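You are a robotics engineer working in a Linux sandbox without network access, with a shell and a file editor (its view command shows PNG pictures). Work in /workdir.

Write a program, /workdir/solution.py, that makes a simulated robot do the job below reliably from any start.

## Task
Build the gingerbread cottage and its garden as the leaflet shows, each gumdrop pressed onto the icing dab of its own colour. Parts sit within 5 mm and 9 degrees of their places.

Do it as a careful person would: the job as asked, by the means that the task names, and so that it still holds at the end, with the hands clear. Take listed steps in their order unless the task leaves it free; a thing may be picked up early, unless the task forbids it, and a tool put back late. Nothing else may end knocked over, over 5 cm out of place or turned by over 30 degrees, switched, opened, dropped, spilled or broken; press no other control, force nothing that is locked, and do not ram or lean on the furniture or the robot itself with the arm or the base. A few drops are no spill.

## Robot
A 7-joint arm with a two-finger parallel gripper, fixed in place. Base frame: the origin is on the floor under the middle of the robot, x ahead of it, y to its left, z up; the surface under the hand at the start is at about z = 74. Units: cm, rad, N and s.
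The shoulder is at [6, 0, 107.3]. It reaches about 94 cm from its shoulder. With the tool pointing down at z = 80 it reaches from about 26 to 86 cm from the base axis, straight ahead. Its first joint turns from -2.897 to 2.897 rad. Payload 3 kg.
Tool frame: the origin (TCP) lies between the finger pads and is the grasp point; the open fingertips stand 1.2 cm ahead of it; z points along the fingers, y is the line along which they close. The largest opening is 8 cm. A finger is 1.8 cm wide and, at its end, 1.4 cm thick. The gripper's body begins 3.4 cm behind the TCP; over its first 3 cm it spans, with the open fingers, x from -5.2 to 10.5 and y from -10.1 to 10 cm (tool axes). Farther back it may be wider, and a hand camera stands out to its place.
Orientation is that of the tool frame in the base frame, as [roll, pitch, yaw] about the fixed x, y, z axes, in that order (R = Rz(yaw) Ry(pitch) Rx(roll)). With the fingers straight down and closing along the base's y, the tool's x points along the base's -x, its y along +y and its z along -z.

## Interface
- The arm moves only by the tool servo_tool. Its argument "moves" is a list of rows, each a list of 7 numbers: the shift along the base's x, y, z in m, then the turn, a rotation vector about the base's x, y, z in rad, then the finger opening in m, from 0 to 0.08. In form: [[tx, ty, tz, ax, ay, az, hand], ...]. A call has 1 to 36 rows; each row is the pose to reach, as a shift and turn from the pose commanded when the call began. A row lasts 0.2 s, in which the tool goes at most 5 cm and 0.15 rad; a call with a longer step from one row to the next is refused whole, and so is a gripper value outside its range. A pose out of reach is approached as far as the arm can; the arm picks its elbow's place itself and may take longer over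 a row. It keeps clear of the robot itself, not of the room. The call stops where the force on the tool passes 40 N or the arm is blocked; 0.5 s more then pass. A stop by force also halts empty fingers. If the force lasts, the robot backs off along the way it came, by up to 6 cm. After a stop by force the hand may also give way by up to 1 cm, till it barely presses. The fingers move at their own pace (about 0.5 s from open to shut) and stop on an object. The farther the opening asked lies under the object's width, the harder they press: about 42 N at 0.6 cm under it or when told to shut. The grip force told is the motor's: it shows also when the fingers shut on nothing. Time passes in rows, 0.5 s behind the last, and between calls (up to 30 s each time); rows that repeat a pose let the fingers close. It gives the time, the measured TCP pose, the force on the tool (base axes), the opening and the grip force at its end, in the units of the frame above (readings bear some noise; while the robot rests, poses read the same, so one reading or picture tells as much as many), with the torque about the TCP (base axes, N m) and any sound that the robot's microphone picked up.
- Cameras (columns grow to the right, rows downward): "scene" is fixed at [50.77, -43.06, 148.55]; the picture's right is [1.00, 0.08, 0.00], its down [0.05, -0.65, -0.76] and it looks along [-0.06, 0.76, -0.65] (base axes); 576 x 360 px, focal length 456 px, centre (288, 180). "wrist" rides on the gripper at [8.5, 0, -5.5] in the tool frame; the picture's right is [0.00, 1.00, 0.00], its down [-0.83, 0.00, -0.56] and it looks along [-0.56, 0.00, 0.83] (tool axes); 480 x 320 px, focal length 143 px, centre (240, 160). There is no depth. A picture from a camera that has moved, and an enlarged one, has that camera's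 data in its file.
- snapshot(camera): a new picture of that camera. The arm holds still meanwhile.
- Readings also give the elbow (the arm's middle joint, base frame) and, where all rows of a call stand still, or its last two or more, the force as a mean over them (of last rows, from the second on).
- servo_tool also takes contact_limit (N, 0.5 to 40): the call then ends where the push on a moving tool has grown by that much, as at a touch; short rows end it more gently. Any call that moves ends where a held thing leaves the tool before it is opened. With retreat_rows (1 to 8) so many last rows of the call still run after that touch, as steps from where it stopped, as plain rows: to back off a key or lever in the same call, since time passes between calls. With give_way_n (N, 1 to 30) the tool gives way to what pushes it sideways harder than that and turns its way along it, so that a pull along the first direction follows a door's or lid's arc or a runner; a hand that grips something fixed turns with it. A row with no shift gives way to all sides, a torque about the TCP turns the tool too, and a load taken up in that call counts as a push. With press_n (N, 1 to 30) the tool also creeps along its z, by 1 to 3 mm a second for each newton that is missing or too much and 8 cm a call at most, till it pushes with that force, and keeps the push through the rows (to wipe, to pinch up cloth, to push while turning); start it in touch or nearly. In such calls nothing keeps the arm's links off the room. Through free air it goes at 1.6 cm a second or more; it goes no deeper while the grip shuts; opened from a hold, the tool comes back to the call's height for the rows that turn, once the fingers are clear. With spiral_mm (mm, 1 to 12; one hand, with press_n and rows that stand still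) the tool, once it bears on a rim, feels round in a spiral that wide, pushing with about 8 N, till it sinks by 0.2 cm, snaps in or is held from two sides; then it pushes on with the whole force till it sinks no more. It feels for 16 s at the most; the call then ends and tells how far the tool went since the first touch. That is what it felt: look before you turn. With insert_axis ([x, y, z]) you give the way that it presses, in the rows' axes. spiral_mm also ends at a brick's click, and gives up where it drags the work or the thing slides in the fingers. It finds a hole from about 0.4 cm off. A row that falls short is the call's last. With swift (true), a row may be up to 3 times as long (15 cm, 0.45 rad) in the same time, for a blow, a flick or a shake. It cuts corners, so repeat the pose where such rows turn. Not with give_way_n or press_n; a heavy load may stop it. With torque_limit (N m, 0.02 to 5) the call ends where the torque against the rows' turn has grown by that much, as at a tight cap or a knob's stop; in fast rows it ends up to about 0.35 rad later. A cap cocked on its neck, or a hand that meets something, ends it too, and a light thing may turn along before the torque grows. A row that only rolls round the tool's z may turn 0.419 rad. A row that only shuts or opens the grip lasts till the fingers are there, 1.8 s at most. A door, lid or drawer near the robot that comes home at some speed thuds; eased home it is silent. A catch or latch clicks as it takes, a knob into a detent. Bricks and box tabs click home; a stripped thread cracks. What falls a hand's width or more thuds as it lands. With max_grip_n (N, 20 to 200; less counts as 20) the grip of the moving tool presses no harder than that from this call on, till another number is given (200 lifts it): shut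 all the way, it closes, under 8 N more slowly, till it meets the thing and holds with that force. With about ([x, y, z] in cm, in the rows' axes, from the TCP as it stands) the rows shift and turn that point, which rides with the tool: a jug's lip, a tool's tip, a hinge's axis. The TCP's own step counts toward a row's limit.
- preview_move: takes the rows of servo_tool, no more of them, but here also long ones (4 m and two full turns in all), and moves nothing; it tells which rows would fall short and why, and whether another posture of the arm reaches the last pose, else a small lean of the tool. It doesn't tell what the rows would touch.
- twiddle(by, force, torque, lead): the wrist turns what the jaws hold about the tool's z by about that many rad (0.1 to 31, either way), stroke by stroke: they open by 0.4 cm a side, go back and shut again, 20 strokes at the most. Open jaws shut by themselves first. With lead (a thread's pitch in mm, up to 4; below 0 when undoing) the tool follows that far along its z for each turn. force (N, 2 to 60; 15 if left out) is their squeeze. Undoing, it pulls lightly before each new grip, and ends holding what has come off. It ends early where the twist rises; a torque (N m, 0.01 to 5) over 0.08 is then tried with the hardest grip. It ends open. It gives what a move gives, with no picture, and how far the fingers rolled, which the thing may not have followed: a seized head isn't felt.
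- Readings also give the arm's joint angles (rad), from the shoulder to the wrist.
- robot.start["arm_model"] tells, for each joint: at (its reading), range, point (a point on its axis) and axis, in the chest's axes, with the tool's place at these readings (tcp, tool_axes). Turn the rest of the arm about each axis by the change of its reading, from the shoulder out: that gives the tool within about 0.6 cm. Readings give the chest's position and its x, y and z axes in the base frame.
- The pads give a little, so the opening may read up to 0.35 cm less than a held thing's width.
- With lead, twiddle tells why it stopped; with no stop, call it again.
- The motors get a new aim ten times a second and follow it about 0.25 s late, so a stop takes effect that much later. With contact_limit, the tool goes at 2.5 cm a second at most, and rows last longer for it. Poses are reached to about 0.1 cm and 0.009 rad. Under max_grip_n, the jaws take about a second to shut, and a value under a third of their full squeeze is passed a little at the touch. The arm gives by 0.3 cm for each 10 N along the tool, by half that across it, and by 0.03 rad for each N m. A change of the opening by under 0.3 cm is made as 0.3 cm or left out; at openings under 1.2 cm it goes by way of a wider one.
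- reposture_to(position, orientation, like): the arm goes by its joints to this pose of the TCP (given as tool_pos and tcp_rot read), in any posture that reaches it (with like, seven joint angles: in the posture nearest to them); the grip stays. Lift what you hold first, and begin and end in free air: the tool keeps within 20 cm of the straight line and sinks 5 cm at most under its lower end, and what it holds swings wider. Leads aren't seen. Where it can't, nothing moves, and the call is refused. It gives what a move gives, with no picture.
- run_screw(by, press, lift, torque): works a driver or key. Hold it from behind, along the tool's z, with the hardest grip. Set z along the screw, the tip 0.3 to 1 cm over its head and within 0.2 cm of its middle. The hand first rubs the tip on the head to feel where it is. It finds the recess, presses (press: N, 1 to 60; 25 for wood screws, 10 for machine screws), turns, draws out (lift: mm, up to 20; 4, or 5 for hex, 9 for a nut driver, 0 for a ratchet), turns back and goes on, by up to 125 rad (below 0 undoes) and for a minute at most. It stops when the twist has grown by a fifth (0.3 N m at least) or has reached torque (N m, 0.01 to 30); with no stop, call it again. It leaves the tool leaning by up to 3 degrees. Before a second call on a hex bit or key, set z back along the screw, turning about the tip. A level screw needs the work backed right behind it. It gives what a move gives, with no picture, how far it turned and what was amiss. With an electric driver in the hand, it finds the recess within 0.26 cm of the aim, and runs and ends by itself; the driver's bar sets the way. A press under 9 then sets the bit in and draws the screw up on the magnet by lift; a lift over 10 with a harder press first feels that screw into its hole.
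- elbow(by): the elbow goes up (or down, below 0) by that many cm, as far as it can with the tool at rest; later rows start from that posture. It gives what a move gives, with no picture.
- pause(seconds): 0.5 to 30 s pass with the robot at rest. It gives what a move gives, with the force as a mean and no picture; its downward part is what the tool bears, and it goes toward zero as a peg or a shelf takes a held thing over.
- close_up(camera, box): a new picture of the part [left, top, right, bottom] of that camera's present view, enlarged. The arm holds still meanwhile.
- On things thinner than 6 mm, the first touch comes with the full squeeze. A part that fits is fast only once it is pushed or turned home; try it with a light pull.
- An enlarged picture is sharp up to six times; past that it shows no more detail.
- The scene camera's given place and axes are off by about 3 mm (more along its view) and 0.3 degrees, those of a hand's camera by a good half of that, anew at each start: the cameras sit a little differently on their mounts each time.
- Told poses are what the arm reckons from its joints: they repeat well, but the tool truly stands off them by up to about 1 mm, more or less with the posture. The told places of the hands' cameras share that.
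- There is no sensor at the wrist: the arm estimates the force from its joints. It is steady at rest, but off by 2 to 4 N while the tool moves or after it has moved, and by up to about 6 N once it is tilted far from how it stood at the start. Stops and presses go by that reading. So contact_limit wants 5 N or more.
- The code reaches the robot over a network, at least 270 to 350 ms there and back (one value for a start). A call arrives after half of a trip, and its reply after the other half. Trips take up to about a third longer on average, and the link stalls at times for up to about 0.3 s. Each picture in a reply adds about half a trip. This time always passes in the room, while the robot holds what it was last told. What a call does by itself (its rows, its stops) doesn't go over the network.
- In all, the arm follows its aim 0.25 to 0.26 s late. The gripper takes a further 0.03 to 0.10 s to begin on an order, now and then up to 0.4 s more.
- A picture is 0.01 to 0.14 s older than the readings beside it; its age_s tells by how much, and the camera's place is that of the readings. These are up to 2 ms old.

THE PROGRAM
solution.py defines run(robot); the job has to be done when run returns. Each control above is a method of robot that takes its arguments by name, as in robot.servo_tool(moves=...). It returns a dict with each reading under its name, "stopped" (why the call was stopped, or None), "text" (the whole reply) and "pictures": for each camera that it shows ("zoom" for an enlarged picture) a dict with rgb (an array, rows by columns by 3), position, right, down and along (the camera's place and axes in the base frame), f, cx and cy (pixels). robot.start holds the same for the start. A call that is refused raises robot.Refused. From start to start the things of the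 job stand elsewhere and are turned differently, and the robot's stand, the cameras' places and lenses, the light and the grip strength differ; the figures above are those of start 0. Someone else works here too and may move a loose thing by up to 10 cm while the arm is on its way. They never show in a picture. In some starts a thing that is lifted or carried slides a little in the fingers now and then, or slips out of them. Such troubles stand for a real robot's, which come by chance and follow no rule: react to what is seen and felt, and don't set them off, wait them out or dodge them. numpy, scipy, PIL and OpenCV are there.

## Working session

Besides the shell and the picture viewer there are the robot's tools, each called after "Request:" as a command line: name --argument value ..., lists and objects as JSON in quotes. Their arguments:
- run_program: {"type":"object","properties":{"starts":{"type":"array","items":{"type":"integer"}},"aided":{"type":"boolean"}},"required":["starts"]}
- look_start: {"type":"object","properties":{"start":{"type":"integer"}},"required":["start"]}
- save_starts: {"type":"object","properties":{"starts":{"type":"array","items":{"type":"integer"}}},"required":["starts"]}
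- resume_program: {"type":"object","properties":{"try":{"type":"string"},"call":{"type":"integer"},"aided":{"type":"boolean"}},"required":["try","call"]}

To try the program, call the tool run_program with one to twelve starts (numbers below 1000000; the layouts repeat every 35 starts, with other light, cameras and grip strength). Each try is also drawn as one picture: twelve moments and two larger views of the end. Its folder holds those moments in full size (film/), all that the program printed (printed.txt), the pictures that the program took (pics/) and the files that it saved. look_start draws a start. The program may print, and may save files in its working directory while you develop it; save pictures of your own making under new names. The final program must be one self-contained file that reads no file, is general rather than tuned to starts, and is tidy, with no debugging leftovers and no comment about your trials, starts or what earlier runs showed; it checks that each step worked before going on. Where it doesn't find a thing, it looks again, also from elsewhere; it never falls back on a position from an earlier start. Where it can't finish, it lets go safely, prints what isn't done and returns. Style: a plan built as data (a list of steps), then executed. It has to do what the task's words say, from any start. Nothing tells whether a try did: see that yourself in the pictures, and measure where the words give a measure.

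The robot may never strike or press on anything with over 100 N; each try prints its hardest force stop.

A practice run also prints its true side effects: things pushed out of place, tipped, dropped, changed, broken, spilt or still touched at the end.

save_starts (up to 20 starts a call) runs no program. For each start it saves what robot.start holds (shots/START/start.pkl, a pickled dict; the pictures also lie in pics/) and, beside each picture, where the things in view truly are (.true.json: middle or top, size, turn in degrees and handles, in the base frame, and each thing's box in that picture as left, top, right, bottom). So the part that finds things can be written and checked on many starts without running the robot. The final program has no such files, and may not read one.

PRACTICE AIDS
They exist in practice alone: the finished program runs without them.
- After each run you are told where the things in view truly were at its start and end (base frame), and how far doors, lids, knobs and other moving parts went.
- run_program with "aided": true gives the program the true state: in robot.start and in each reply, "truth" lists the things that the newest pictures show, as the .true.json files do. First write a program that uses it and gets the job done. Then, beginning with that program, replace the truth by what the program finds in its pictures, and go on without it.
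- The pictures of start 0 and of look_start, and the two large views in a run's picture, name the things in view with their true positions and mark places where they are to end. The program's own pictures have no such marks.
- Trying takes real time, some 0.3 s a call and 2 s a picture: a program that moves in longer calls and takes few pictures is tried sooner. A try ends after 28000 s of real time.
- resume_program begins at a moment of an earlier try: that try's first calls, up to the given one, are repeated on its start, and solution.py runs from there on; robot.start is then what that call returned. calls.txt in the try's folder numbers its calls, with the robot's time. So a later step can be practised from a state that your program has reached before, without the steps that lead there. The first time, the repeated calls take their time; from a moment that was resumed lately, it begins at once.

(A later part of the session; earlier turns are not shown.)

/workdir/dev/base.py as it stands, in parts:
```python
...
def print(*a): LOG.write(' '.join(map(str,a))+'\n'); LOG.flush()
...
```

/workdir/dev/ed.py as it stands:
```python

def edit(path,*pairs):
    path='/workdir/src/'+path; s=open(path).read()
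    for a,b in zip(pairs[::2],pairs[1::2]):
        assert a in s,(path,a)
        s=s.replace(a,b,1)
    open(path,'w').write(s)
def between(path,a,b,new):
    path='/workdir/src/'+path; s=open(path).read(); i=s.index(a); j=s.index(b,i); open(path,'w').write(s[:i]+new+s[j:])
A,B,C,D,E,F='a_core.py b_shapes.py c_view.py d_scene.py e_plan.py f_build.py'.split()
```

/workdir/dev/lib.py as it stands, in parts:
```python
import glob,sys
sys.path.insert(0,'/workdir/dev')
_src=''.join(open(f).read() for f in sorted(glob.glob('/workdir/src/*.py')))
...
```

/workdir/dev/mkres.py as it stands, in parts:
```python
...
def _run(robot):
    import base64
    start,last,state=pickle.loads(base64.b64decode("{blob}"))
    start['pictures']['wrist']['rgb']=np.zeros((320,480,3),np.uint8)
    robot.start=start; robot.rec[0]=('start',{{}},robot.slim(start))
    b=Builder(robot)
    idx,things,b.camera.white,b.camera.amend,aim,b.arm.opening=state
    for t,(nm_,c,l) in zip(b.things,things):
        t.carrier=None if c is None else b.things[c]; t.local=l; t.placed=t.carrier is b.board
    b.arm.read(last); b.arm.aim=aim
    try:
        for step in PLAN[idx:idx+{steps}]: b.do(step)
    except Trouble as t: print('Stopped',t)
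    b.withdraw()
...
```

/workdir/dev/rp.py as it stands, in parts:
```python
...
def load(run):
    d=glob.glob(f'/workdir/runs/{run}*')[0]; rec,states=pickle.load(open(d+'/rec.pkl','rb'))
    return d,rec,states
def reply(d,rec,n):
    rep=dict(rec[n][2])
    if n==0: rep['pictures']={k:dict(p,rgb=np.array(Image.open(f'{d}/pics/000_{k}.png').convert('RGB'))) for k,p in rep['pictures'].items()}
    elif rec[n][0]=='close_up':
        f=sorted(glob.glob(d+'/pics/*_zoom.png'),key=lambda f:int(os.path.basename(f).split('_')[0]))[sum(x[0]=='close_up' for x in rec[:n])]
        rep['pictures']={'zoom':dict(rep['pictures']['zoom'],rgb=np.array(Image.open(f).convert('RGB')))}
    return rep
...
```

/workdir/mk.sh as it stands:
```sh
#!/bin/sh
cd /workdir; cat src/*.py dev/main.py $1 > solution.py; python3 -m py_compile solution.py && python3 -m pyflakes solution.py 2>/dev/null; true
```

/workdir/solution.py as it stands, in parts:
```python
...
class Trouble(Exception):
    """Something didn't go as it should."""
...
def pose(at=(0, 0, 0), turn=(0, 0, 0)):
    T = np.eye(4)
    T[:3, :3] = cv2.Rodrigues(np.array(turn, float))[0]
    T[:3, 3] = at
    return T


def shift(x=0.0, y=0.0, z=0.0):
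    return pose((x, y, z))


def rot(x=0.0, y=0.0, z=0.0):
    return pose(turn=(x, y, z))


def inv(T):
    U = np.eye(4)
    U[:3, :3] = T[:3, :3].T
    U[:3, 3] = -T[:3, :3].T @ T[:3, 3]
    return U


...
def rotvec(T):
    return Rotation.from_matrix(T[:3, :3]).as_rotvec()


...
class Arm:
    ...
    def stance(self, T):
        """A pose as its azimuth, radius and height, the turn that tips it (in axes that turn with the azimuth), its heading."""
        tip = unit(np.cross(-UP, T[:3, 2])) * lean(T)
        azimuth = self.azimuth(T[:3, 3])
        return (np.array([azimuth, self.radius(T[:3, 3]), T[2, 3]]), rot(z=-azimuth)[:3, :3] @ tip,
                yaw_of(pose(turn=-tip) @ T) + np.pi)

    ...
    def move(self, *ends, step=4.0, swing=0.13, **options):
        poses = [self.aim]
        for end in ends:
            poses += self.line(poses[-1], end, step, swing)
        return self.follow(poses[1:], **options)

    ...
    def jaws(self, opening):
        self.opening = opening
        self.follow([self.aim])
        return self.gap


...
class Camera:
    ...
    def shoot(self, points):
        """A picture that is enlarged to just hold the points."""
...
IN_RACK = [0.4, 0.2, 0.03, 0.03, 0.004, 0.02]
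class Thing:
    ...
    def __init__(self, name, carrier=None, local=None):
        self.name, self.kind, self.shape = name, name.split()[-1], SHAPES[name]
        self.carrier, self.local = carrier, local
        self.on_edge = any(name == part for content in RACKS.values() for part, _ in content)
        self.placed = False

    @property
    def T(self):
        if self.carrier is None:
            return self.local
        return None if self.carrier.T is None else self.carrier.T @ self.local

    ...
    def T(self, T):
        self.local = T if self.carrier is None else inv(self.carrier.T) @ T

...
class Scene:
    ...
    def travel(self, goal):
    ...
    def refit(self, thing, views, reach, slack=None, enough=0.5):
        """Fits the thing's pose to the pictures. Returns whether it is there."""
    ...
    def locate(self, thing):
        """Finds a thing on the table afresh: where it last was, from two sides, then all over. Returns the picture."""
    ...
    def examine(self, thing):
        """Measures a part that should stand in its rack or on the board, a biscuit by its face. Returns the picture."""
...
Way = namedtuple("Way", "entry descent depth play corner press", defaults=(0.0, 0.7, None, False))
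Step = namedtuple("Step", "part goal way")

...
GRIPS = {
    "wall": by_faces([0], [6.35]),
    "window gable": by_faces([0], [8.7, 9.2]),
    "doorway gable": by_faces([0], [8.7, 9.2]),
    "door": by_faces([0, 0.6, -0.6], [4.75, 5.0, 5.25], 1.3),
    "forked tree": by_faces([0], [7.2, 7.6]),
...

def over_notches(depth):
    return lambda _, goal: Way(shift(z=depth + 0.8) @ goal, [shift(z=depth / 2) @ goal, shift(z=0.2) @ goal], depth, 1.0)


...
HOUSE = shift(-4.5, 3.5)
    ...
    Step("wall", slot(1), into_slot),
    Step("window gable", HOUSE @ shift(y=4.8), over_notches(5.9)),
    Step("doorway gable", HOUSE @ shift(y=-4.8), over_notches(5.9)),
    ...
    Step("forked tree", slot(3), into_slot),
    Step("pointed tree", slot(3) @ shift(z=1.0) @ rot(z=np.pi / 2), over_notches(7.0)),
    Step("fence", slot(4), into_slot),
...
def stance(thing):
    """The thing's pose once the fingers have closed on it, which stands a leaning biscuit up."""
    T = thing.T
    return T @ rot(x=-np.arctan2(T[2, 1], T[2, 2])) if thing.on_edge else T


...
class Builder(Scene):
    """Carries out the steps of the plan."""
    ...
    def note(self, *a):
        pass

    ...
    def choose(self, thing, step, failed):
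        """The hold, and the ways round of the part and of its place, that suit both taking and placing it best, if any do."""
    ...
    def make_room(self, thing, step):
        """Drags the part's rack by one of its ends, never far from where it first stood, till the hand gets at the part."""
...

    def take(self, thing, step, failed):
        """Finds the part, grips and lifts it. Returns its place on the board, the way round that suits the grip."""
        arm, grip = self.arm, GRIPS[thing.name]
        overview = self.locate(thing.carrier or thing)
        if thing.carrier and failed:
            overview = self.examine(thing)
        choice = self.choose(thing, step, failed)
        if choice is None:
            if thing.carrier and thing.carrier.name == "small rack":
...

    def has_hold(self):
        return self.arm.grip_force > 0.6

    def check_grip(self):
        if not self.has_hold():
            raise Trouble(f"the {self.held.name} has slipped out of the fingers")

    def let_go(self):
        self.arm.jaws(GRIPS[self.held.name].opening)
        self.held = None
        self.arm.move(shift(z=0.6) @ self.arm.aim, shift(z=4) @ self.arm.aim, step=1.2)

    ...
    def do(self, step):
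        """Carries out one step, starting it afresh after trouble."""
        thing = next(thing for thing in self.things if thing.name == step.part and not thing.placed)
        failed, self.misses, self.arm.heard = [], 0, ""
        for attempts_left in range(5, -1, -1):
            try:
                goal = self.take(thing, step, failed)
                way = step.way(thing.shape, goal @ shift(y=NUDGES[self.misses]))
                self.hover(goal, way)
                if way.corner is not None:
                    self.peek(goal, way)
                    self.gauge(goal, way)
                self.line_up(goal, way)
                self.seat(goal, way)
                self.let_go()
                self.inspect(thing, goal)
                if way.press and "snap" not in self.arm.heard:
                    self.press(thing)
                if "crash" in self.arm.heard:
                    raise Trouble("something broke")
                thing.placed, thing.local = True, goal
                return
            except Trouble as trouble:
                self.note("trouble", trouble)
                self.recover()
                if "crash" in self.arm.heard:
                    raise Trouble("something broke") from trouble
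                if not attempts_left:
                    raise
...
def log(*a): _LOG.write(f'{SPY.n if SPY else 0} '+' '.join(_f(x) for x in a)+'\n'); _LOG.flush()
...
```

```bash
cd /workdir/dev; cat > /tmp/e.py <<'EOF'
import sys; sys.path.insert(0,'/workdir/dev')
from ed import *
between(F,'    def take(','    def has_hold(','''    def size_up(self, thing, G, overview=None):
        """Brings the open fingers above the part and measures it from there."""
        if thing.on_edge:
            self.arm.jaws(0.0)
        self.arm.jaws(GRIPS[thing.name].opening)
        self.travel(shift(z=3.5) @ stance(thing) @ G)
        view = self.camera.shoot(thing.cloud)
        if not (self.refit(thing, [view], 0.7, IN_RACK, 0.6) if thing.on_edge
                else self.refit(thing, [view], 0.6) and self.refit(thing, [overview, view], 0.4)):
            raise Trouble(f"the {thing.name} has been moved")

    def close_on(self, thing, G):
        """Lowers the fingers round the part and grips it."""
        arm, grip, tool = self.arm, GRIPS[thing.name], stance(thing) @ G
        mouth = shift(*(thing.T @ G - tool)[:3, 3]) @ tool
        arm.move(shift(z=3) @ mouth, shift(z=2) @ mouth, step=1.5)
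        if arm.move(mouth, tool, step=0.6, contact_limit=8):
            raise Trouble(f"the fingers met something beside the {thing.name}")
        self.held, self.hold, self.gripped = thing, inv(G), inv(G)
        for opening in grip.squeeze:
            arm.jaws(opening)
        self.note("gripped", arm.gap, arm.reply["finger_force"])
        if not self.has_hold() or abs(arm.gap - grip.width) > 0.05 + 0.05 * grip.width:
            self.let_go()
            raise Trouble(f"the fingers missed the {thing.name}")
        if thing.on_edge:
            off = inv(stance(thing)) @ self.camera.shoot(thing.cloud).tool @ inv(G)
            self.note("off", off[:3, 3], rotvec(off))
            self.hold = self.gripped = inv(pose(off[:3, 3] * [1, 0, 1], rotvec(off) * [0, 1, 0]) @ G)

    def take(self, thing, step, failed):
        """Finds the part, grips and lifts it. Returns its place on the board, the way round that suits the grip."""
        overview = self.locate(thing.carrier or thing)
        if thing.carrier and failed:
            overview = self.examine(thing)
        choice = self.choose(thing, step, failed)
        if choice is None:
            if thing.carrier and thing.carrier.name == "small rack":
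                self.make_room(thing, step)
            raise Trouble(f"the {thing.name} can't be reached")
        G, turn, goal = choice
        thing.T = thing.T @ turn
        self.size_up(thing, G, overview)
        failed.append(stance(thing) @ G)
        self.close_on(thing, G)
        self.arm.move(shift(z=0.5) @ self.arm.aim, shift(z=3.5) @ self.arm.aim, step=1.0)
        self.check_grip()
        return goal

    def straighten(self, thing):
        """Grips and frees a biscuit on the board if a miss has left it leaning."""
        place, choice = thing.local, self.choose(thing, thing.step, [])
        if choice is not None:
            G, turn, _ = choice
            thing.local = place @ turn
            try:
                self.size_up(thing, G)
                self.note("straighten", thing.T[2, 1])
                if abs(thing.T[2, 1]) > 0.025:
                    thing.local = place @ turn @ rot(x=thing.T[2, 1])
                    self.close_on(thing, G)
                    self.let_go()
            finally:
                thing.local = place

''')
edit(F,'''        thing = next(thing for thing in self.things if thing.name == step.part and not thing.placed)
        failed, self.misses, self.arm.heard = [], 0, ""
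        for attempts_left in range(5, -1, -1):
            try:
''','''        thing = next(thing for thing in self.things if thing.name == step.part and thing.step is None)
        failed, self.misses, self.arm.heard = [], 0, ""
        for attempts_left in range(5, -1, -1):
            try:
                for other in self.things:
                    if self.misses and other.name == step.onto:
                        self.straighten(other)
''','thing.placed, thing.local = True, goal','thing.step, thing.local = step, goal')
edit(D,'        self.placed = False\n','        self.step = None  # the one that has placed it\n')
edit(E,'''Step = namedtuple("Step", "part goal way")''','''# onto: the biscuits that the part locks into, if they are still free to lean
Step = namedtuple("Step", "part goal way onto", defaults=(None,))''',
'''def over_notches(depth):
    return lambda _, goal: Way(shift(z=depth + 0.8) @ goal, [shift(z=depth / 2) @ goal, shift(z=0.2) @ goal], depth, 1.0)''',
'''def over_notches(top, depth):
    """Down from above the other biscuits' top; at depth the notches begin to close round the biscuits."""
    def way(_, goal):
        return Way(shift(z=top + 0.8) @ goal, [shift(z=depth + 0.3) @ goal, shift(z=0.2) @ goal], depth, 1.0)

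    return way''',
'Step("window gable", HOUSE @ shift(y=4.8), over_notches(5.9))','Step("window gable", HOUSE @ shift(y=4.8), over_notches(5.9, 2.9), "wall")',
'over_notches(5.9)),','over_notches(5.9, 2.9)),','over_notches(7.0)),','over_notches(7.0, 3.4), "forked tree"),')
EOF
python3 /tmp/e.py; sed -i 's/t.placed=t.carrier is b.board/t.step=next((s for s in PLAN if s.part==t.name and np.linalg.norm((s.goal-l)[:3,3])<1),None) if t.carrier is b.board else None/' mkres.py; grep -n "placed\b" ../src/*.py | grep -v "placed(" ; cat > x_miss2.py <<'EOF'

_seat=Builder.seat; _offs=[-.4,.4]
def _seat2(self,goal,way):
    if _offs:
        o=_offs.pop(0); log('OFFSET',o)
        way=way._replace(descent=[T@shift(o) for T in way.descent],entry=way.entry@shift(o))
    return _seat(self,goal,way)
Builder.seat=_seat2
EOF
python3 mkres.py 068_start129 251 1; cat x_miss2.py >> ../solution.py
```

```text
../src/d_scene.py:25:        self.step = None  # the one that has placed it
../src/f_build.py:128:        """Whether the part could be taken and placed if its rack stood at T."""
['250 517.8 s servo_tool', '251 518.1 s close_up', '252 522.0 s servo_tool', '253 522.3 s close_up']
```

Request:
resume_program --try "068_start129" --call 251 --aided true

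```text
start 129: the program ran to its end; ended at 640 s after 66 calls; force stops 0; side effects: none; picture: runs/076_start129/film.png
truly, at the start (base frame, cm): iced cake board middle [38.0, 57.0, 75.1], turned 55.0 degrees; gingerbread side wall middle [23.3, 74.1, 78.2], turned 45.0 degrees; doorway gable middle [17.9, 79.4, 79.7], turned 45.0 degrees; gingerbread roof panel middle [10.0, 61.2, 75.0], turned 126.0 degrees; gingerbread fence middle [60.7, 40.5, 76.9], turned 55.0 degrees; gingerbread side wall middle [26.0, 71.4, 78.2], turned 45.0 degrees; window gable middle [20.6, 76.8, 79.7], turned 45.0 degrees; gingerbread roof panel middle [6.8, 83.7, 75.0], turned 108.0 degrees; gingerbread fence middle [63.7, 38.4, 76.9], turned 55.0 degrees; forked tree half middle [72.5, 32.2, 78.8], turned 55.0 degrees; pointed tree half middle [69.6, 34.3, 79.1], turned 55.0 degrees; red gingerbread door middle [66.6, 36.4, 77.3], turned 55.0 degrees; wafer roll middle [58.4, 45.8, 74.7], turned -47.0 degrees; red gumdrop middle [73.7, 41.5, 75.0], turned -132.0 degrees; yellow gumdrop middle [41.4, 25.1, 75.0], turned -97.0 degrees; green gumdrop middle [42.9, 33.1, 75.0], turned 60.0 degrees
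truly, at the end (base frame, cm): iced cake board middle [38.0, 57.0, 75.1], turned 55.0 degrees; gingerbread side wall middle [34.9, 58.7, 78.4], turned 145.0 degrees; doorway gable middle [36.5, 52.5, 80.9], turned -125.0 degrees; gingerbread roof panel middle [34.9, 58.6, 83.9], turned -125.0 degrees; gingerbread fence middle [60.7, 40.5, 76.9], turned 55.0 degrees; window gable middle [28.7, 58.0, 80.9], turned 55.0 degrees; gingerbread roof panel middle [30.3, 51.9, 83.9], turned -125.0 degrees; gingerbread fence middle [63.6, 38.5, 76.9], turned 55.0 degrees; forked tree half middle [38.7, 67.5, 79.0], turned -125.0 degrees; pointed tree half middle [38.7, 67.5, 80.3], turned -35.0 degrees; wafer roll middle [32.5, 55.3, 86.6], turned -125.0 degrees; red gumdrop middle [73.7, 41.5, 75.0], turned -132.0 degrees; yellow gumdrop middle [41.4, 25.1, 75.0], turned -97.0 degrees; green gumdrop middle [42.9, 33.1, 75.0], turned 60.0 degrees; purple gumdrop middle [38.1, 29.1, 75.0], turned 172.0 degrees; wide slotted block middle [22.0, 75.4, 75.0], turned -45.0 degrees
```

```bash
cd /workdir/dev; grep -v -E "spot|choose|rack|board" ../runs/076_start129/log.txt | cut -c1-125 | head -62; cat > tr.py <<'EOF'
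from rp import *
d,rec,st=load(sys.argv[1]); last=None; keys=sys.argv[2].split(','); a,b=(map(int,sys.argv[3:5]) if len(sys.argv)>4 else (0,len(rec)))
for m in range(a,min(b,len(rec))):
    s=' | '.join(f"{t['name'].replace('gingerbread ','')[:6]} {t['centre']} {t['yaw']} {t.get('tilt')}" for t in rec[m][2].get('truth',[]) if any(k in t['name'] for k in keys))
    if s!=last: print(m,s); last=s
EOF
python3 tr.py 076 tree 17 66 | awk 'NR<=24'
```

```text
0 === STEP pointed tree clock 517.8
6 refit pointed tree 0.953 [-0.09 -0.036 0.0] [-0.009 0.0 0.015]
10 gripped 0.59 8.3
11 off [-0.039 0.044 0.038] [0.004 -0.003 -0.002]
14 site [0.047 0.094 -0.003 0.0] 0.697
14 sight True 0.0 0.915 [0.016 0.005 0.02] [-0.005 0.001 -0.003 0.0]
17 site [-0.025 -0.004 -0.001 0.0] 0.75
17 sight True 0.0 0.918 [0.051 -0.002 0.087] [-0.008 0.0 -0.005 0.001]
17 entry [0.071 -0.114 -0.043] 0.147
17 OFFSET -0.4
18 STOP stopped in row 19: the force on the tool changed by as much as was asked; the commanded pose now lie [-0.8, -1.8, 2.7
18 stage STOP 3.054 -0.2 [-0.104 0.023 -3.054]
19 trouble the pointed tree doesn't go into its place
32 refit forked tree 0.727 [0.003 -0.103 -0.006] [-0.087 0.0 -0.003]
32 straighten -0.087
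36 gripped 0.59 8.3
37 off [0.107 -0.023 0.077] [-0.004 0.001 0.002]
43 examine 0.915 [0.705 -0.041 -0.08] [0.008 -0.003 0.009]
47 refit pointed tree 0.94 [-0.056 0.013 -0.009] [-0.01 0.002 0.009]
51 gripped 0.59 9.0
52 off [0.064 0.056 0.036] [0.002 -0.005 -0.0]
55 site [0.036 0.073 -0.001 -0.0] 0.565
55 sight True 0.0 0.953 [-0.032 0.003 0.029] [-0.005 -0.002 -0.003 -0.001]
58 site [-0.047 0.065 -0.004 -0.0] 0.736
58 sight True 0.0 0.903 [-0.003 0.002 0.007] [-0.007 0.0 -0.003 -0.0]
58 entry [-0.044 -0.05 0.027] 0.084
58 OFFSET 0.4
59 stage None -0.001 -0.5 [-0.135 -0.028 0.0]
62 untwist 3.0 [1.604 0.948 -0.775 1.194 0.648 1.248 1.456] [1.127 0.75 0.002 1.162 0.004 1.237 1.732]
65 examine 0.819 [-0.119 -0.097 0.025] [-0.003 -0.004 0.003]
65 inspect 0.162 0.006
66 END clock 639.8
17 forked [38.6, 67.6, 79.0] -125.0 0 | pointe [38.5, 67.8, 88.1] -35.0 0
18 forked [38.4, 67.8, 79.0] -125.0 5 | pointe [38.7, 67.7, 84.0] -35.0 4
19 forked [38.4, 67.8, 79.0] -125.0 5 | pointe [38.7, 67.5, 88.5] -35.0 4
20 forked [38.4, 67.8, 79.0] -125.0 5 | pointe [38.7, 67.5, 90.5] -35.0 4
21 forked [38.4, 67.8, 79.0] -125.0 5 | pointe [69.0, 32.1, 93.5] -59.0 21
23 forked [38.4, 67.8, 79.0] -125.0 5 | pointe [69.3, 34.2, 82.3] 56.0 4
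25 forked [38.4, 67.8, 79.0] -125.0 5 | pointe [69.5, 34.1, 80.8] 56.0 4
26 forked [38.4, 67.8, 79.0] -125.0 5 | pointe [69.4, 34.2, 79.4] 56.0 4
27 forked [38.4, 67.8, 79.0] -125.0 5 | pointe [69.2, 33.8, 79.1] 56.0 0
28 forked [38.4, 67.8, 79.0] -125.0 5 | pointe [69.1, 33.8, 79.1] 56.0 0
34 forked [38.4, 67.7, 79.0] -125.0 5 | pointe [69.1, 33.8, 79.1] 56.0 0
35 forked [38.7, 67.6, 79.0] -125.0 0 | pointe [69.1, 33.8, 79.1] 56.0 0
36 forked [38.6, 67.6, 79.0] -124.0 1 | pointe [69.1, 33.8, 79.1] 56.0 0
38 forked [38.6, 67.6, 79.0] -124.0 0 | pointe [69.1, 33.8, 79.1] 56.0 0
39 forked [38.6, 67.6, 79.0] -124.0 1 | pointe [69.1, 33.8, 79.1] 56.0 0
53 forked [38.6, 67.6, 79.0] -124.0 1 | pointe [69.1, 33.9, 82.6] 57.0 0
54 forked [38.6, 67.6, 79.0] -124.0 1 | pointe [38.5, 67.7, 93.2] -34.0 0
56 forked [38.6, 67.6, 79.0] -124.0 1 | pointe [38.5, 67.7, 88.8] -35.0 1
57 forked [38.6, 67.6, 79.0] -124.0 1 | pointe [38.5, 67.7, 88.2] -35.0 1
59 forked [38.5, 67.7, 79.0] -125.0 3 | pointe [38.3, 67.8, 81.3] -35.0 5
60 forked [38.7, 67.5, 79.0] -125.0 1 | pointe [38.7, 67.5, 80.3] -35.0 0
```

```bash
cd /workdir && cat mk.sh && ./mk.sh && wc -l src/* solution.py && ls dev && ls | head -100
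```

```text
#!/bin/sh
cd /workdir; cat src/*.py dev/main.py $1 > solution.py; python3 -m py_compile solution.py && python3 -m pyflakes solution.py 2>/dev/null; true
   225 src/a_core.py
   177 src/b_shapes.py
   270 src/c_view.py
   280 src/d_scene.py
   100 src/e_plan.py
   468 src/f_build.py
  1570 solution.py
  3090 total
an.py
an2.py
an3.py
an4.py
an5.py
an6.py
b1.py
b2.py
b3.py
b4.py
base.py
c1.py
c2.py
cal1.py
cal2.py
cal3.py
col1.py
d1.py
d2.py
d3.py
ds.py
e1.py
e2.py
e3.py
e_tmp.py
ed.py
f1.py
f2.py
first2.py
g1.py
g2.py
g3.py
g4.py
hook.py
j1.py
j2.py
j3.py
j4.py
k1.py
l1.py
l2.py
lib.py
main.py
mkres.py
mont.py
o1.py
o2.py
o3.py
o4.py
p1.py
p2.py
p3.py
p4.py
p5.py
p6.py
p7.py
p8.py
q1.py
r1.py
r2.py
r3.py
res.sh
rp.py
s1.py
s2.py
s3.py
s4.py
s5.py
sum.py
t1.py
t2.py
t3.py
t4.py
t5.py
t6.py
tools.py
tr.py
v1.py
w1.py
w2.py
w3.py
x_air.py
x_bend.py
x_bend2.py
x_drift.py
x_grip.py
x_miss.py
x_miss2.py
x_press.py
x_push.py
x_rack.py
x_replay.py
x_replay2.py
x_whip.py
z1.py
z2.py
z3.py
__pycache__
dev
mk.sh
pics
runs
shots
solution.py
src
start0
stats.py
```

```bash
cd /workdir && cat src/a_core.py src/b_shapes.py
```

```text
import contextlib
import itertools
from collections import namedtuple

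import cv2
import numpy as np
from scipy import ndimage
from scipy.spatial import cKDTree
from scipy.spatial.transform import Rotation

TABLE = 74.0
UP = np.array([0.0, 0.0, 1.0])


class Trouble(Exception):
    """Something didn't go as it should."""


# ------------------------------------------------------------------ poses (4 x 4, cm)

def pose(at=(0, 0, 0), turn=(0, 0, 0)):
    T = np.eye(4)
    T[:3, :3] = cv2.Rodrigues(np.array(turn, float))[0]
    T[:3, 3] = at
    return T


def shift(x=0.0, y=0.0, z=0.0):
    return pose((x, y, z))


def rot(x=0.0, y=0.0, z=0.0):
    return pose(turn=(x, y, z))


def inv(T):
    U = np.eye(4)
    U[:3, :3] = T[:3, :3].T
    U[:3, 3] = -T[:3, :3].T @ T[:3, 3]
    return U


def apply(T, points):
    return np.asarray(points, float) @ T[:3, :3].T + T[:3, 3]


def rotvec(T):
    return Rotation.from_matrix(T[:3, :3]).as_rotvec()


def yaw_of(T):
    return np.arctan2(T[1, 0], T[0, 0])


def wrap(angle):
    return (angle + np.pi) % (2 * np.pi) - np.pi


def unit(v):
    return v / np.maximum(np.linalg.norm(v, axis=-1, keepdims=True), 1e-9)


def lean(tool):
    """How far the fingers point away from straight down."""
    return np.arctan2(np.hypot(*tool[:2, 2]), -tool[2, 2])


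def hand_down(heading, tilt=0.0):
    """Fingers down, the camera looking along heading; tilt swings the fingers that way."""
    return rot(z=heading) @ rot(y=np.pi - tilt)


# ------------------------------------------------------------------ the arm

class Arm:
    """Kinematics and motion. Keeps the commanded pose, from which the rows count."""

    def __init__(self, robot):
        self.robot = robot
        start, model = robot.start, robot.start["arm_model"]
        chest = shift(*start["chest position"])
        chest[:3, :3] = np.array(start["chest axes"]).T
        self.points = apply(chest, model["point"])
        self.axes = unit(np.array(model["axis"]) @ chest[:3, :3].T)
        self.zero = np.array(model["at"])
        self.limits = np.array(model["range"])
        self.shoulder = self.points[0]
        self.read(start)
        self.home = self.tool.copy()
        self.aim = self.tool.copy()
        self.opening = 8.0
        self.heard = ""
        self.trust = 0.0

    def read(self, reply):
        self.reply = reply
        self.tool = shift(*reply["tool_pos"])
        self.tool[:3, :3] = Rotation.from_euler("xyz", reply["tcp_rot"]).as_matrix()
        self.joints = np.array(reply["joint angles"])
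        self.force = np.array(reply["contact_force"])
        self.gap, self.grip_force = reply["finger_gap"], reply["finger_force"]

    def rebase(self, seen):
        """Brings the commanded pose in line with the finer pose that comes with a picture."""
        position = self.trust * self.aim[:3, 3] + (1 - self.trust) * seen[:3, 3]
        self.aim = seen.copy()
        self.aim[:3, 3] = position
        self.trust = 0.4

    def azimuth(self, point):
        return np.arctan2(point[1] - self.shoulder[1], point[0] - self.shoulder[0])

    def radius(self, point):
        return np.hypot(*(point[:2] - self.shoulder[:2]))

    def polar(self, azimuth, radius, z):
        return np.array([*(self.shoulder[:2] + radius * np.array([np.cos(azimuth), np.sin(azimuth)])), z])

    def forward(self, q):
        """The tool's pose, the joints' points and their axes at the angles q."""
        T, points, axes = np.eye(4), [], []
        for point, axis, angle in zip(self.points, self.axes, q - self.zero):
            points.append(apply(T, point))
            axes.append(T[:3, :3] @ axis)
            step = pose(turn=axis * angle)
            step[:3, 3] = point - step[:3, :3] @ point
            T = T @ step
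        return T @ self.home, np.array(points), np.array(axes)

    def solve(self, T, margin=0.12):
        """Elbow-up joint angles for the pose T, or None if it needs a joint within margin of its stop or a stretched arm."""
        azimuth = self.azimuth(T[:3, 3])
        middle = self.limits[6].mean()
        roll = middle + wrap(azimuth - np.arctan2(-T[0, 1], T[1, 1]) - middle)
        q = np.array([azimuth, 0.5, 0.0, 1.6, 0.0, 1.0, roll])
        low, high = self.limits[:, 0] + margin, self.limits[:, 1] - margin
        low[3] = 0.53 + margin
        for _ in range(40):
            now, points, axes = self.forward(q)
            error = np.r_[T[:3, 3] - now[:3, 3], 30 * rotvec(T @ inv(now))]
            if np.abs(error).max() < 0.05:
                q[6] = middle + wrap(q[6] - middle)
                return q if low[6] < q[6] < high[6] else None
            J = np.c_[np.cross(axes, now[:3, 3] - points), 30 * axes].T
            step = J.T @ np.linalg.solve(J @ J.T + 2 * np.eye(6), error)
            q += step * min(1, 0.5 / np.abs(step).max())
            q[:6] = np.clip(q[:6], low[:6], high[:6])
        return None

    def line(self, start, end, step=4.0, swing=0.13):
        """Poses along the straight way from start to end."""
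        way, turn = end[:3, 3] - start[:3, 3], rotvec(end @ inv(start))
        count = int(max(1, np.ceil(np.linalg.norm(way) / step), np.ceil(np.linalg.norm(turn) / swing)))
        poses = []
        for share in np.arange(1, count + 1) / count:
            T = pose(turn=turn * share) @ start
            T[:3, 3] = start[:3, 3] + way * share
            poses.append(T)
        return poses

    def arc(self, start, end, joints, inward):
        """Poses round the shoulder from start to end, rolling the way that leads to the joint angles."""
        (a, lean_a, heading_a), (b, lean_b, heading_b) = (self.stance(T) for T in (start, end))
        b[0] = a[0] + wrap(b[0] - a[0])
        likely = b[0] - a[0] - (0 if joints is None else joints[6] - self.joints[6])
        spin = likely + wrap(heading_b - heading_a - likely)
        length = np.linalg.norm((b - a) * [max(a[1], b[1]), 1, 1]) + 3 * inward
        turning = abs(spin) + np.linalg.norm(lean_b - lean_a) + abs(b[0] - a[0] - spin) * max(lean(start), lean(end))
        count = int(np.ceil(max(length / 3.6, turning / 0.125)))
        poses = []
        for share in [*(np.arange(count) + 0.5) / max(count, 1), 1]:
            azimuth, radius, z = a + (b - a) * share
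            tip = rot(z=azimuth)[:3, :3] @ (lean_a + (lean_b - lean_a) * share)
            at = self.polar(azimuth, radius - inward * np.sin(np.pi * share), z)
            poses.append(pose(at, tip) @ hand_down(heading_a + spin * share))
        return poses

    def stance(self, T):
        """A pose as its azimuth, radius and height, the turn that tips it (in axes that turn with the azimuth), its heading."""
        tip = unit(np.cross(-UP, T[:3, 2])) * lean(T)
        azimuth = self.azimuth(T[:3, 3])
        return (np.array([azimuth, self.radius(T[:3, 3]), T[2, 3]]), rot(z=-azimuth)[:3, :3] @ tip,
                yaw_of(pose(turn=-tip) @ T) + np.pi)

    def follow(self, poses, **options):
        """Sends the poses as rows. Returns why the arm stopped, or None."""
        poses = list(poses)
        while poses:
            rows = []
            while poses and len(rows) < 36:
                turn = rotvec(poses[0] @ inv(self.aim))
                if rows and np.linalg.norm(turn) > 2.9:
                    break
                last = poses.pop(0)
                rows.append([*(last[:3, 3] - self.aim[:3, 3]) / 100, *turn, self.opening / 100])
            self.read(self.robot.servo_tool(moves=[[float(v) for v in row] for row in rows], **options))
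            self.heard += "".join(line for line in self.reply["text"].splitlines() if "heard" in line)
            astray = np.linalg.norm(self.tool[:3, 3] - last[:3, 3]) > 1.0 + 0.08 * np.linalg.norm(self.force)
            if self.reply["stopped"] or astray:
                self.aim, self.trust = self.tool.copy(), 0.0
                return self.reply["stopped"] or "fell short"
            if np.abs(last - self.aim).max() > 2:
                self.trust = 0.0
            self.aim = last
        return None

    def move(self, *ends, step=4.0, swing=0.13, **options):
        poses = [self.aim]
        for end in ends:
            poses += self.line(poses[-1], end, step, swing)
        return self.follow(poses[1:], **options)

    def twisted(self):
        """Whether the elbow has wandered off sideways or the wrist has flipped over."""
        return abs(self.joints[2]) > 0.6 or abs(self.joints[4]) > 1.3

    def reposture(self, T, joints):
        angles = Rotation.from_matrix(T[:3, :3]).as_euler("xyz")
        self.read(self.robot.reposture_to(position=T[:3, 3].tolist(), orientation=angles.tolist(), like=joints.tolist()))
        self.aim, self.trust = self.tool.copy(), 0.0

    def jaws(self, opening):
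        self.opening = opening
        self.follow([self.aim])
        return self.gap


# ------------------------------------------------------------------ shapes

class Prism:
    """An outline in the x-y plane of `frame`, drawn out along its z from low to high."""

    def __init__(self, colour, outline, low, high, frame=np.eye(4)):
        outline = np.array(outline, float)
        ahead = np.roll(outline, -1, 0)
        if (outline[:, 0] * ahead[:, 1] - outline[:, 1] * ahead[:, 0]).sum() < 0:
            outline = outline[::-1]
        self.colour, self.outline, self.low, self.high, self.frame = colour, outline, low, high, frame
        self.sides = np.roll(outline, -1, 0) - outline
        self.rings = apply(frame, [[[x, y, z] for x, y in outline] for z in (low, high)])

    def placed(self, T):
        return Prism(self.colour, self.outline, self.low, self.high, T @ self.frame)

    def edges(self, pitch):
        """Points along the edges, each with the edge's direction and its two faces' normals."""
        normals = unit(np.c_[self.sides[:, 1], -self.sides[:, 0], np.zeros(len(self.sides))]) @ self.frame[:3, :3].T
        axis, rows = self.frame[:3, 2], []
        for k, normal in enumerate(normals):
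            (a, b), (c, d) = self.rings[:, k], self.rings[:, (k + 1) % len(normals)]
            for start, end, other in ((a, c, -axis), (b, d, axis), (a, b, normals[k - 1])):
                length = np.linalg.norm(end - start)
                if length > 0.22:
                    count = max(1, round(length / pitch))
                    for share in (np.arange(count) + 1) / (count + 1):
                        rows.append([start + share * (end - start), (end - start) / length, normal, other])
        return np.reshape(rows, (-1, 4, 3))

    def cloud(self, pitch=0.7):
        """Points over both ends and the edges, for clearances."""
        low, high = self.outline.min(0), self.outline.max(0)
        grid = np.mgrid[low[0] + 0.2:high[0]:1.5 * pitch, low[1] + 0.2:high[1]:1.5 * pitch].reshape(2, -1).T
        grid = grid[self.contains(grid)]
        ends = [apply(self.frame, np.c_[grid, np.full(len(grid), z)]) for z in (self.low, self.high)]
        return np.concatenate([*self.rings, self.edges(pitch)[:, 0], *ends])

    def crossings(self, a, b):
        way, to = (b - a)[:, None], self.outline[None] - a[:, None]
        det = way[..., 0] * self.sides[:, 1] - way[..., 1] * self.sides[:, 0] + 1e-12
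        t = (to[..., 0] * self.sides[:, 1] - to[..., 1] * self.sides[:, 0]) / det
        s = (to[..., 0] * way[..., 1] - to[..., 1] * way[..., 0]) / det
        return ((t >= 0) & (t < 1) & (s >= 0) & (s < 1)).sum(1)

    def contains(self, points):
        return self.crossings(points, points + [313.7, 171.3]) % 2 == 1

    def hides(self, eye, points):
        """Which of the points can't be seen from eye because of this prism."""
        back = inv(self.frame)
        eye, way = apply(back, eye), apply(back, points) - apply(back, eye)
        ends = (np.array([[self.low], [self.high]]) - eye[2]) / (way[:, 2] + 1e-12)
        near, far = np.maximum(ends.min(0), 0), np.minimum(ends.max(0), 1)
        a, b = (eye[:2] + way[:, :2] * np.clip(t, 0, 1)[:, None] for t in (near, far))
        return (near < far) & ((self.crossings(a, b) > 0) | self.contains(a))


class Shape:
    """Prisms, the first one lowest, and marks: points on edges that show in a picture."""

    def __init__(self, prisms, marks=None, pitch=0.3):
        self.prisms = prisms
        marks = marks or [(prism.colour, prism.edges(pitch)) for prism in prisms]
        self.marks = np.concatenate([rows for _, rows in marks])
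        self.colours = np.concatenate([[colour] * len(rows) for colour, rows in marks])
        self.cloud = np.concatenate([prism.cloud() for prism in prisms])
        self.low, self.high = self.cloud.min(0), self.cloud.max(0)
        self.middle = (self.low + self.high) / 2

    def placed(self, T):
        return [prism.placed(T) for prism in self.prisms]


def rectangle(x0, x1, y0, y1):
    return [(x0, y0), (x1, y0), (x1, y1), (x0, y1)]


def block(colour, x0, x1, y0, y1, z0, z1):
    return Prism(colour, rectangle(x0, x1, y0, y1), z0, z1)


def circle(radius, x=0.0, y=0.0, count=16):
    angles = np.arange(count) * 2 * np.pi / count
    return np.c_[x + radius * np.cos(angles), y + radius * np.sin(angles)]


def plate(colour, half):
    """An upright biscuit, given by the right half of its outline, with its foot's middle at the origin."""
    outline = half + [(-x, z) for x, z in half[::-1] if x]
    return Shape([Prism(colour, outline, -0.3, 0.3, rot(x=np.pi / 2))], pitch=0.2)


def notch(x, mouth, floor):
    lip = mouth + np.sign(floor - mouth) * 0.28
    return [(x - 0.53, mouth), (x - 0.34, lip), (x - 0.34, floor), (x + 0.34, floor), (x + 0.34, lip), (x + 0.53, mouth)]


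def gumdrop(colour):
    """A stack of discs; its marks lie on the smooth skin, with normals a little to either side."""
    profile = np.array([(1.02, 0), (1.01, 0.4), (1.0, 0.8), (0.98, 1.25), (0.88, 1.54), (0.7, 1.78), (0.37, 1.92), (0, 1.95)])
    discs = [Prism(colour, circle(r1), z0, z1) for (_, z0), (r1, z1) in zip(profile[:-2], profile[1:])]
    rows = []
    for k, (radius, z) in enumerate(profile[:-1]):
        below = np.array([0, -1.0]) if k == 0 else unit((profile[k] - profile[k - 1])[::-1] * [1, -1])
        above = unit((profile[k + 1] - profile[k])[::-1] * [1, -1])
        for angle in np.arange(32) * np.pi / 16:
            turn, side = rot(z=angle)[:3, :3], np.pi / 32
            rows.append(np.array([[radius, 0, z], [0, 1, 0], [below[0], 0, below[1]], [above[0], 0, above[1]]]) @ turn.T)
            middle, along = (profile[k] + profile[k + 1]) / 2, unit(profile[k + 1] - profile[k])
            rows.append(np.array([[middle[0], 0, middle[1]], [along[0], 0, along[1]],
                                  [above[0], -side, above[1]], [above[0], side, above[1]]]) @ turn.T)
    return Shape(discs, [(colour, np.array(rows))])


def rim(prism, pitch, side):
    """Marks round the prism's top that count as an outline from anywhere above; side is -1 round a hole."""
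    rows = prism.edges(pitch)
    rows = rows[rows[:, 3, 2] > 0.5]
    rows[:, 2] = 0.01 * side * rows[:, 2] - UP
    return rows


def board():
    """The cake board, with the middle of its iced top at the origin."""
    slots = [block("dark", x - a, x + a, y - b, y + b, -0.01, 0) for x, y, a, b in SLOTS]
    dabs = [Prism(colour, circle(1.21, x, y, 24), 0, 0.2) for colour, (x, y) in DABS.items()]
    marks = [("white", rim(slot, 0.3, -1)) for slot in slots] + [(dab.colour, dab.edges(0.4)) for dab in dabs]
    marks.append(("foil", rim(block("foil", -14.48, 14.48, -11.98, 11.98, -1.21, -1.2), 1.2, 1)))
    return Shape([block("white", -14, 14, -11.5, 11.5, -2, -0.01)] + slots + dabs, marks)


SLOTS = [(-8.7, 3.5, 0.33, 6.46), (-0.3, 3.5, 0.33, 6.46), (-6.1, -3.4, 0.33, 1.26),
         (9.0, 5.5, 1.46, 0.33), (-10.0, -9.5, 3.06, 0.33), (1.2, -9.5, 3.06, 0.33)]
DABS = {"red": (2.5, -5.2), "yellow": (7.0, -3.0), "green": (7.5, -8.0), "purple": (11.6, -5.2)}
GABLE = notch(4.2, 0, 3.1) + [(5.8, 0), (5.8, 2.8), (6.67, 3.35), (7.78, 4.62), (7.22, 5.1), (6.56, 4.48), (0.2, 9.8)]
BOUGHS = [(1.4, 1.2), (3.2, 1.2), (1.8, 3.4), (2.6, 3.4), (1.35, 5.4), (1.9, 5.4)]
SHAPES = {
    "board": board(),
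    "wall": plate("biscuit", [(6.4, 0), (6.4, 6.9)] + notch(4.8, 6.9, 3.9)[::-1]),
    "window gable": plate("biscuit", GABLE),
    "doorway gable": plate("biscuit", [(0, 4.3), (0.92, 3.92), (1.3, 3.0), (1.3, 0)] + GABLE),
    "door": plate("red", [(1.2, 0), (1.2, 3.9), (1.11, 4.36), (0.85, 4.75), (0.46, 5.01), (0, 5.1)]),
    "forked tree": plate("fir", [(1.4, 0)] + [(x, z + 1) for x, z in BOUGHS] + [(0.95, 8)] + notch(0, 8, 4.4)[:2:-1]),
    "pointed tree": plate("fir", notch(0, 0, 3.6)[3:] + [(1.4, 0)] + BOUGHS + [(0, 8.6)]),
    "fence": plate("biscuit", [(3, 0), (3, 3.4), (2.25, 4.2), (1.5, 3.4), (0.75, 4.2), (0, 3.4)]),
    "roof": Shape([block("biscuit", -4.15, 4.15, -6.4, 6.4, 0, 0.6)]
                  + [block("pink", -0.83, 0.83, y - 0.83, y + 0.83, 0.6, 2.0) for y in (-4, 0, 4)]),
    "wafer": Shape([Prism("wafer", circle(0.7), -6, 6, shift(z=0.7) @ rot(y=np.pi / 2))]),
    "big rack": Shape([block("dark", -6.45, 6.45, -8.0, 8.0, 0, 2.0)]),
    "small rack": Shape([block("dark", -3.7, 3.7, -8.9, 8.9, 0, 2.0)]),
    "leaflet": Shape([Prism("paper", rectangle(-21, 21, 0, 29.7), -0.3, 0, rot(x=1.09))], pitch=1.0),
    **{colour + " gumdrop": gumdrop(colour) for colour in DABS},
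}
RACKS = {
    "big rack": [("wall", -5.7), ("wall", -1.9), ("window gable", 1.9), ("doorway gable", 5.7)],
    "small rack": [("forked tree", -7.2), ("pointed tree", -3.6), ("door", 0), ("fence", 3.6), ("fence", 7.2)],
}


def hand_boxes(gap):
    """The hand as boxes (x0, x1, y0, y1, z0, z1) in the tool's frame: fingers first."""
    finger = [(0.9, 0, 1.4, -0.7, 1.2), (1.0, 0.7, 1.8, -1.3, -0.7), (1.0, 1.0, 2.2, -1.9, -1.3), (1.1, 1.1, 2.6, -3.4, -1.9)]
    boxes = [(-x, x, *sorted((side * (gap / 2 + a), side * (gap / 2 + b))), z0, z1)
             for x, a, b, z0, z1 in finger for side in (-1, 1)]
    return np.array(boxes + [(-2.0, 2.0, -10.1, 10.1, -6.0, -3.4), (-3.0, 3.0, -10.3, 10.3, -11, -6.0),
                             (-5.3, -2.0, -2.5, 2.5, -7.0, -3.4), (6.8, 10.7, -1.6, 1.6, -9.5, -4.6),
                             (2.0, 7.0, -1.0, 1.0, -9.5, -6.5), (-6.0, 6.0, -6.0, 6.0, -28, -10.5)])


def pads(gap):
    """The two dark finger pads in the tool's frame."""
    outline = [(-0.9, -0.6), (0.9, -0.6), (0.9, 0.88), (0.58, 1.2), (-0.58, 1.2), (-0.9, 0.88)]
    return Shape([Prism("dark", outline, low, low + 0.95, rot(x=np.pi / 2)) for low in (gap / 2, -gap / 2 - 0.95)], pitch=0.15)
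```

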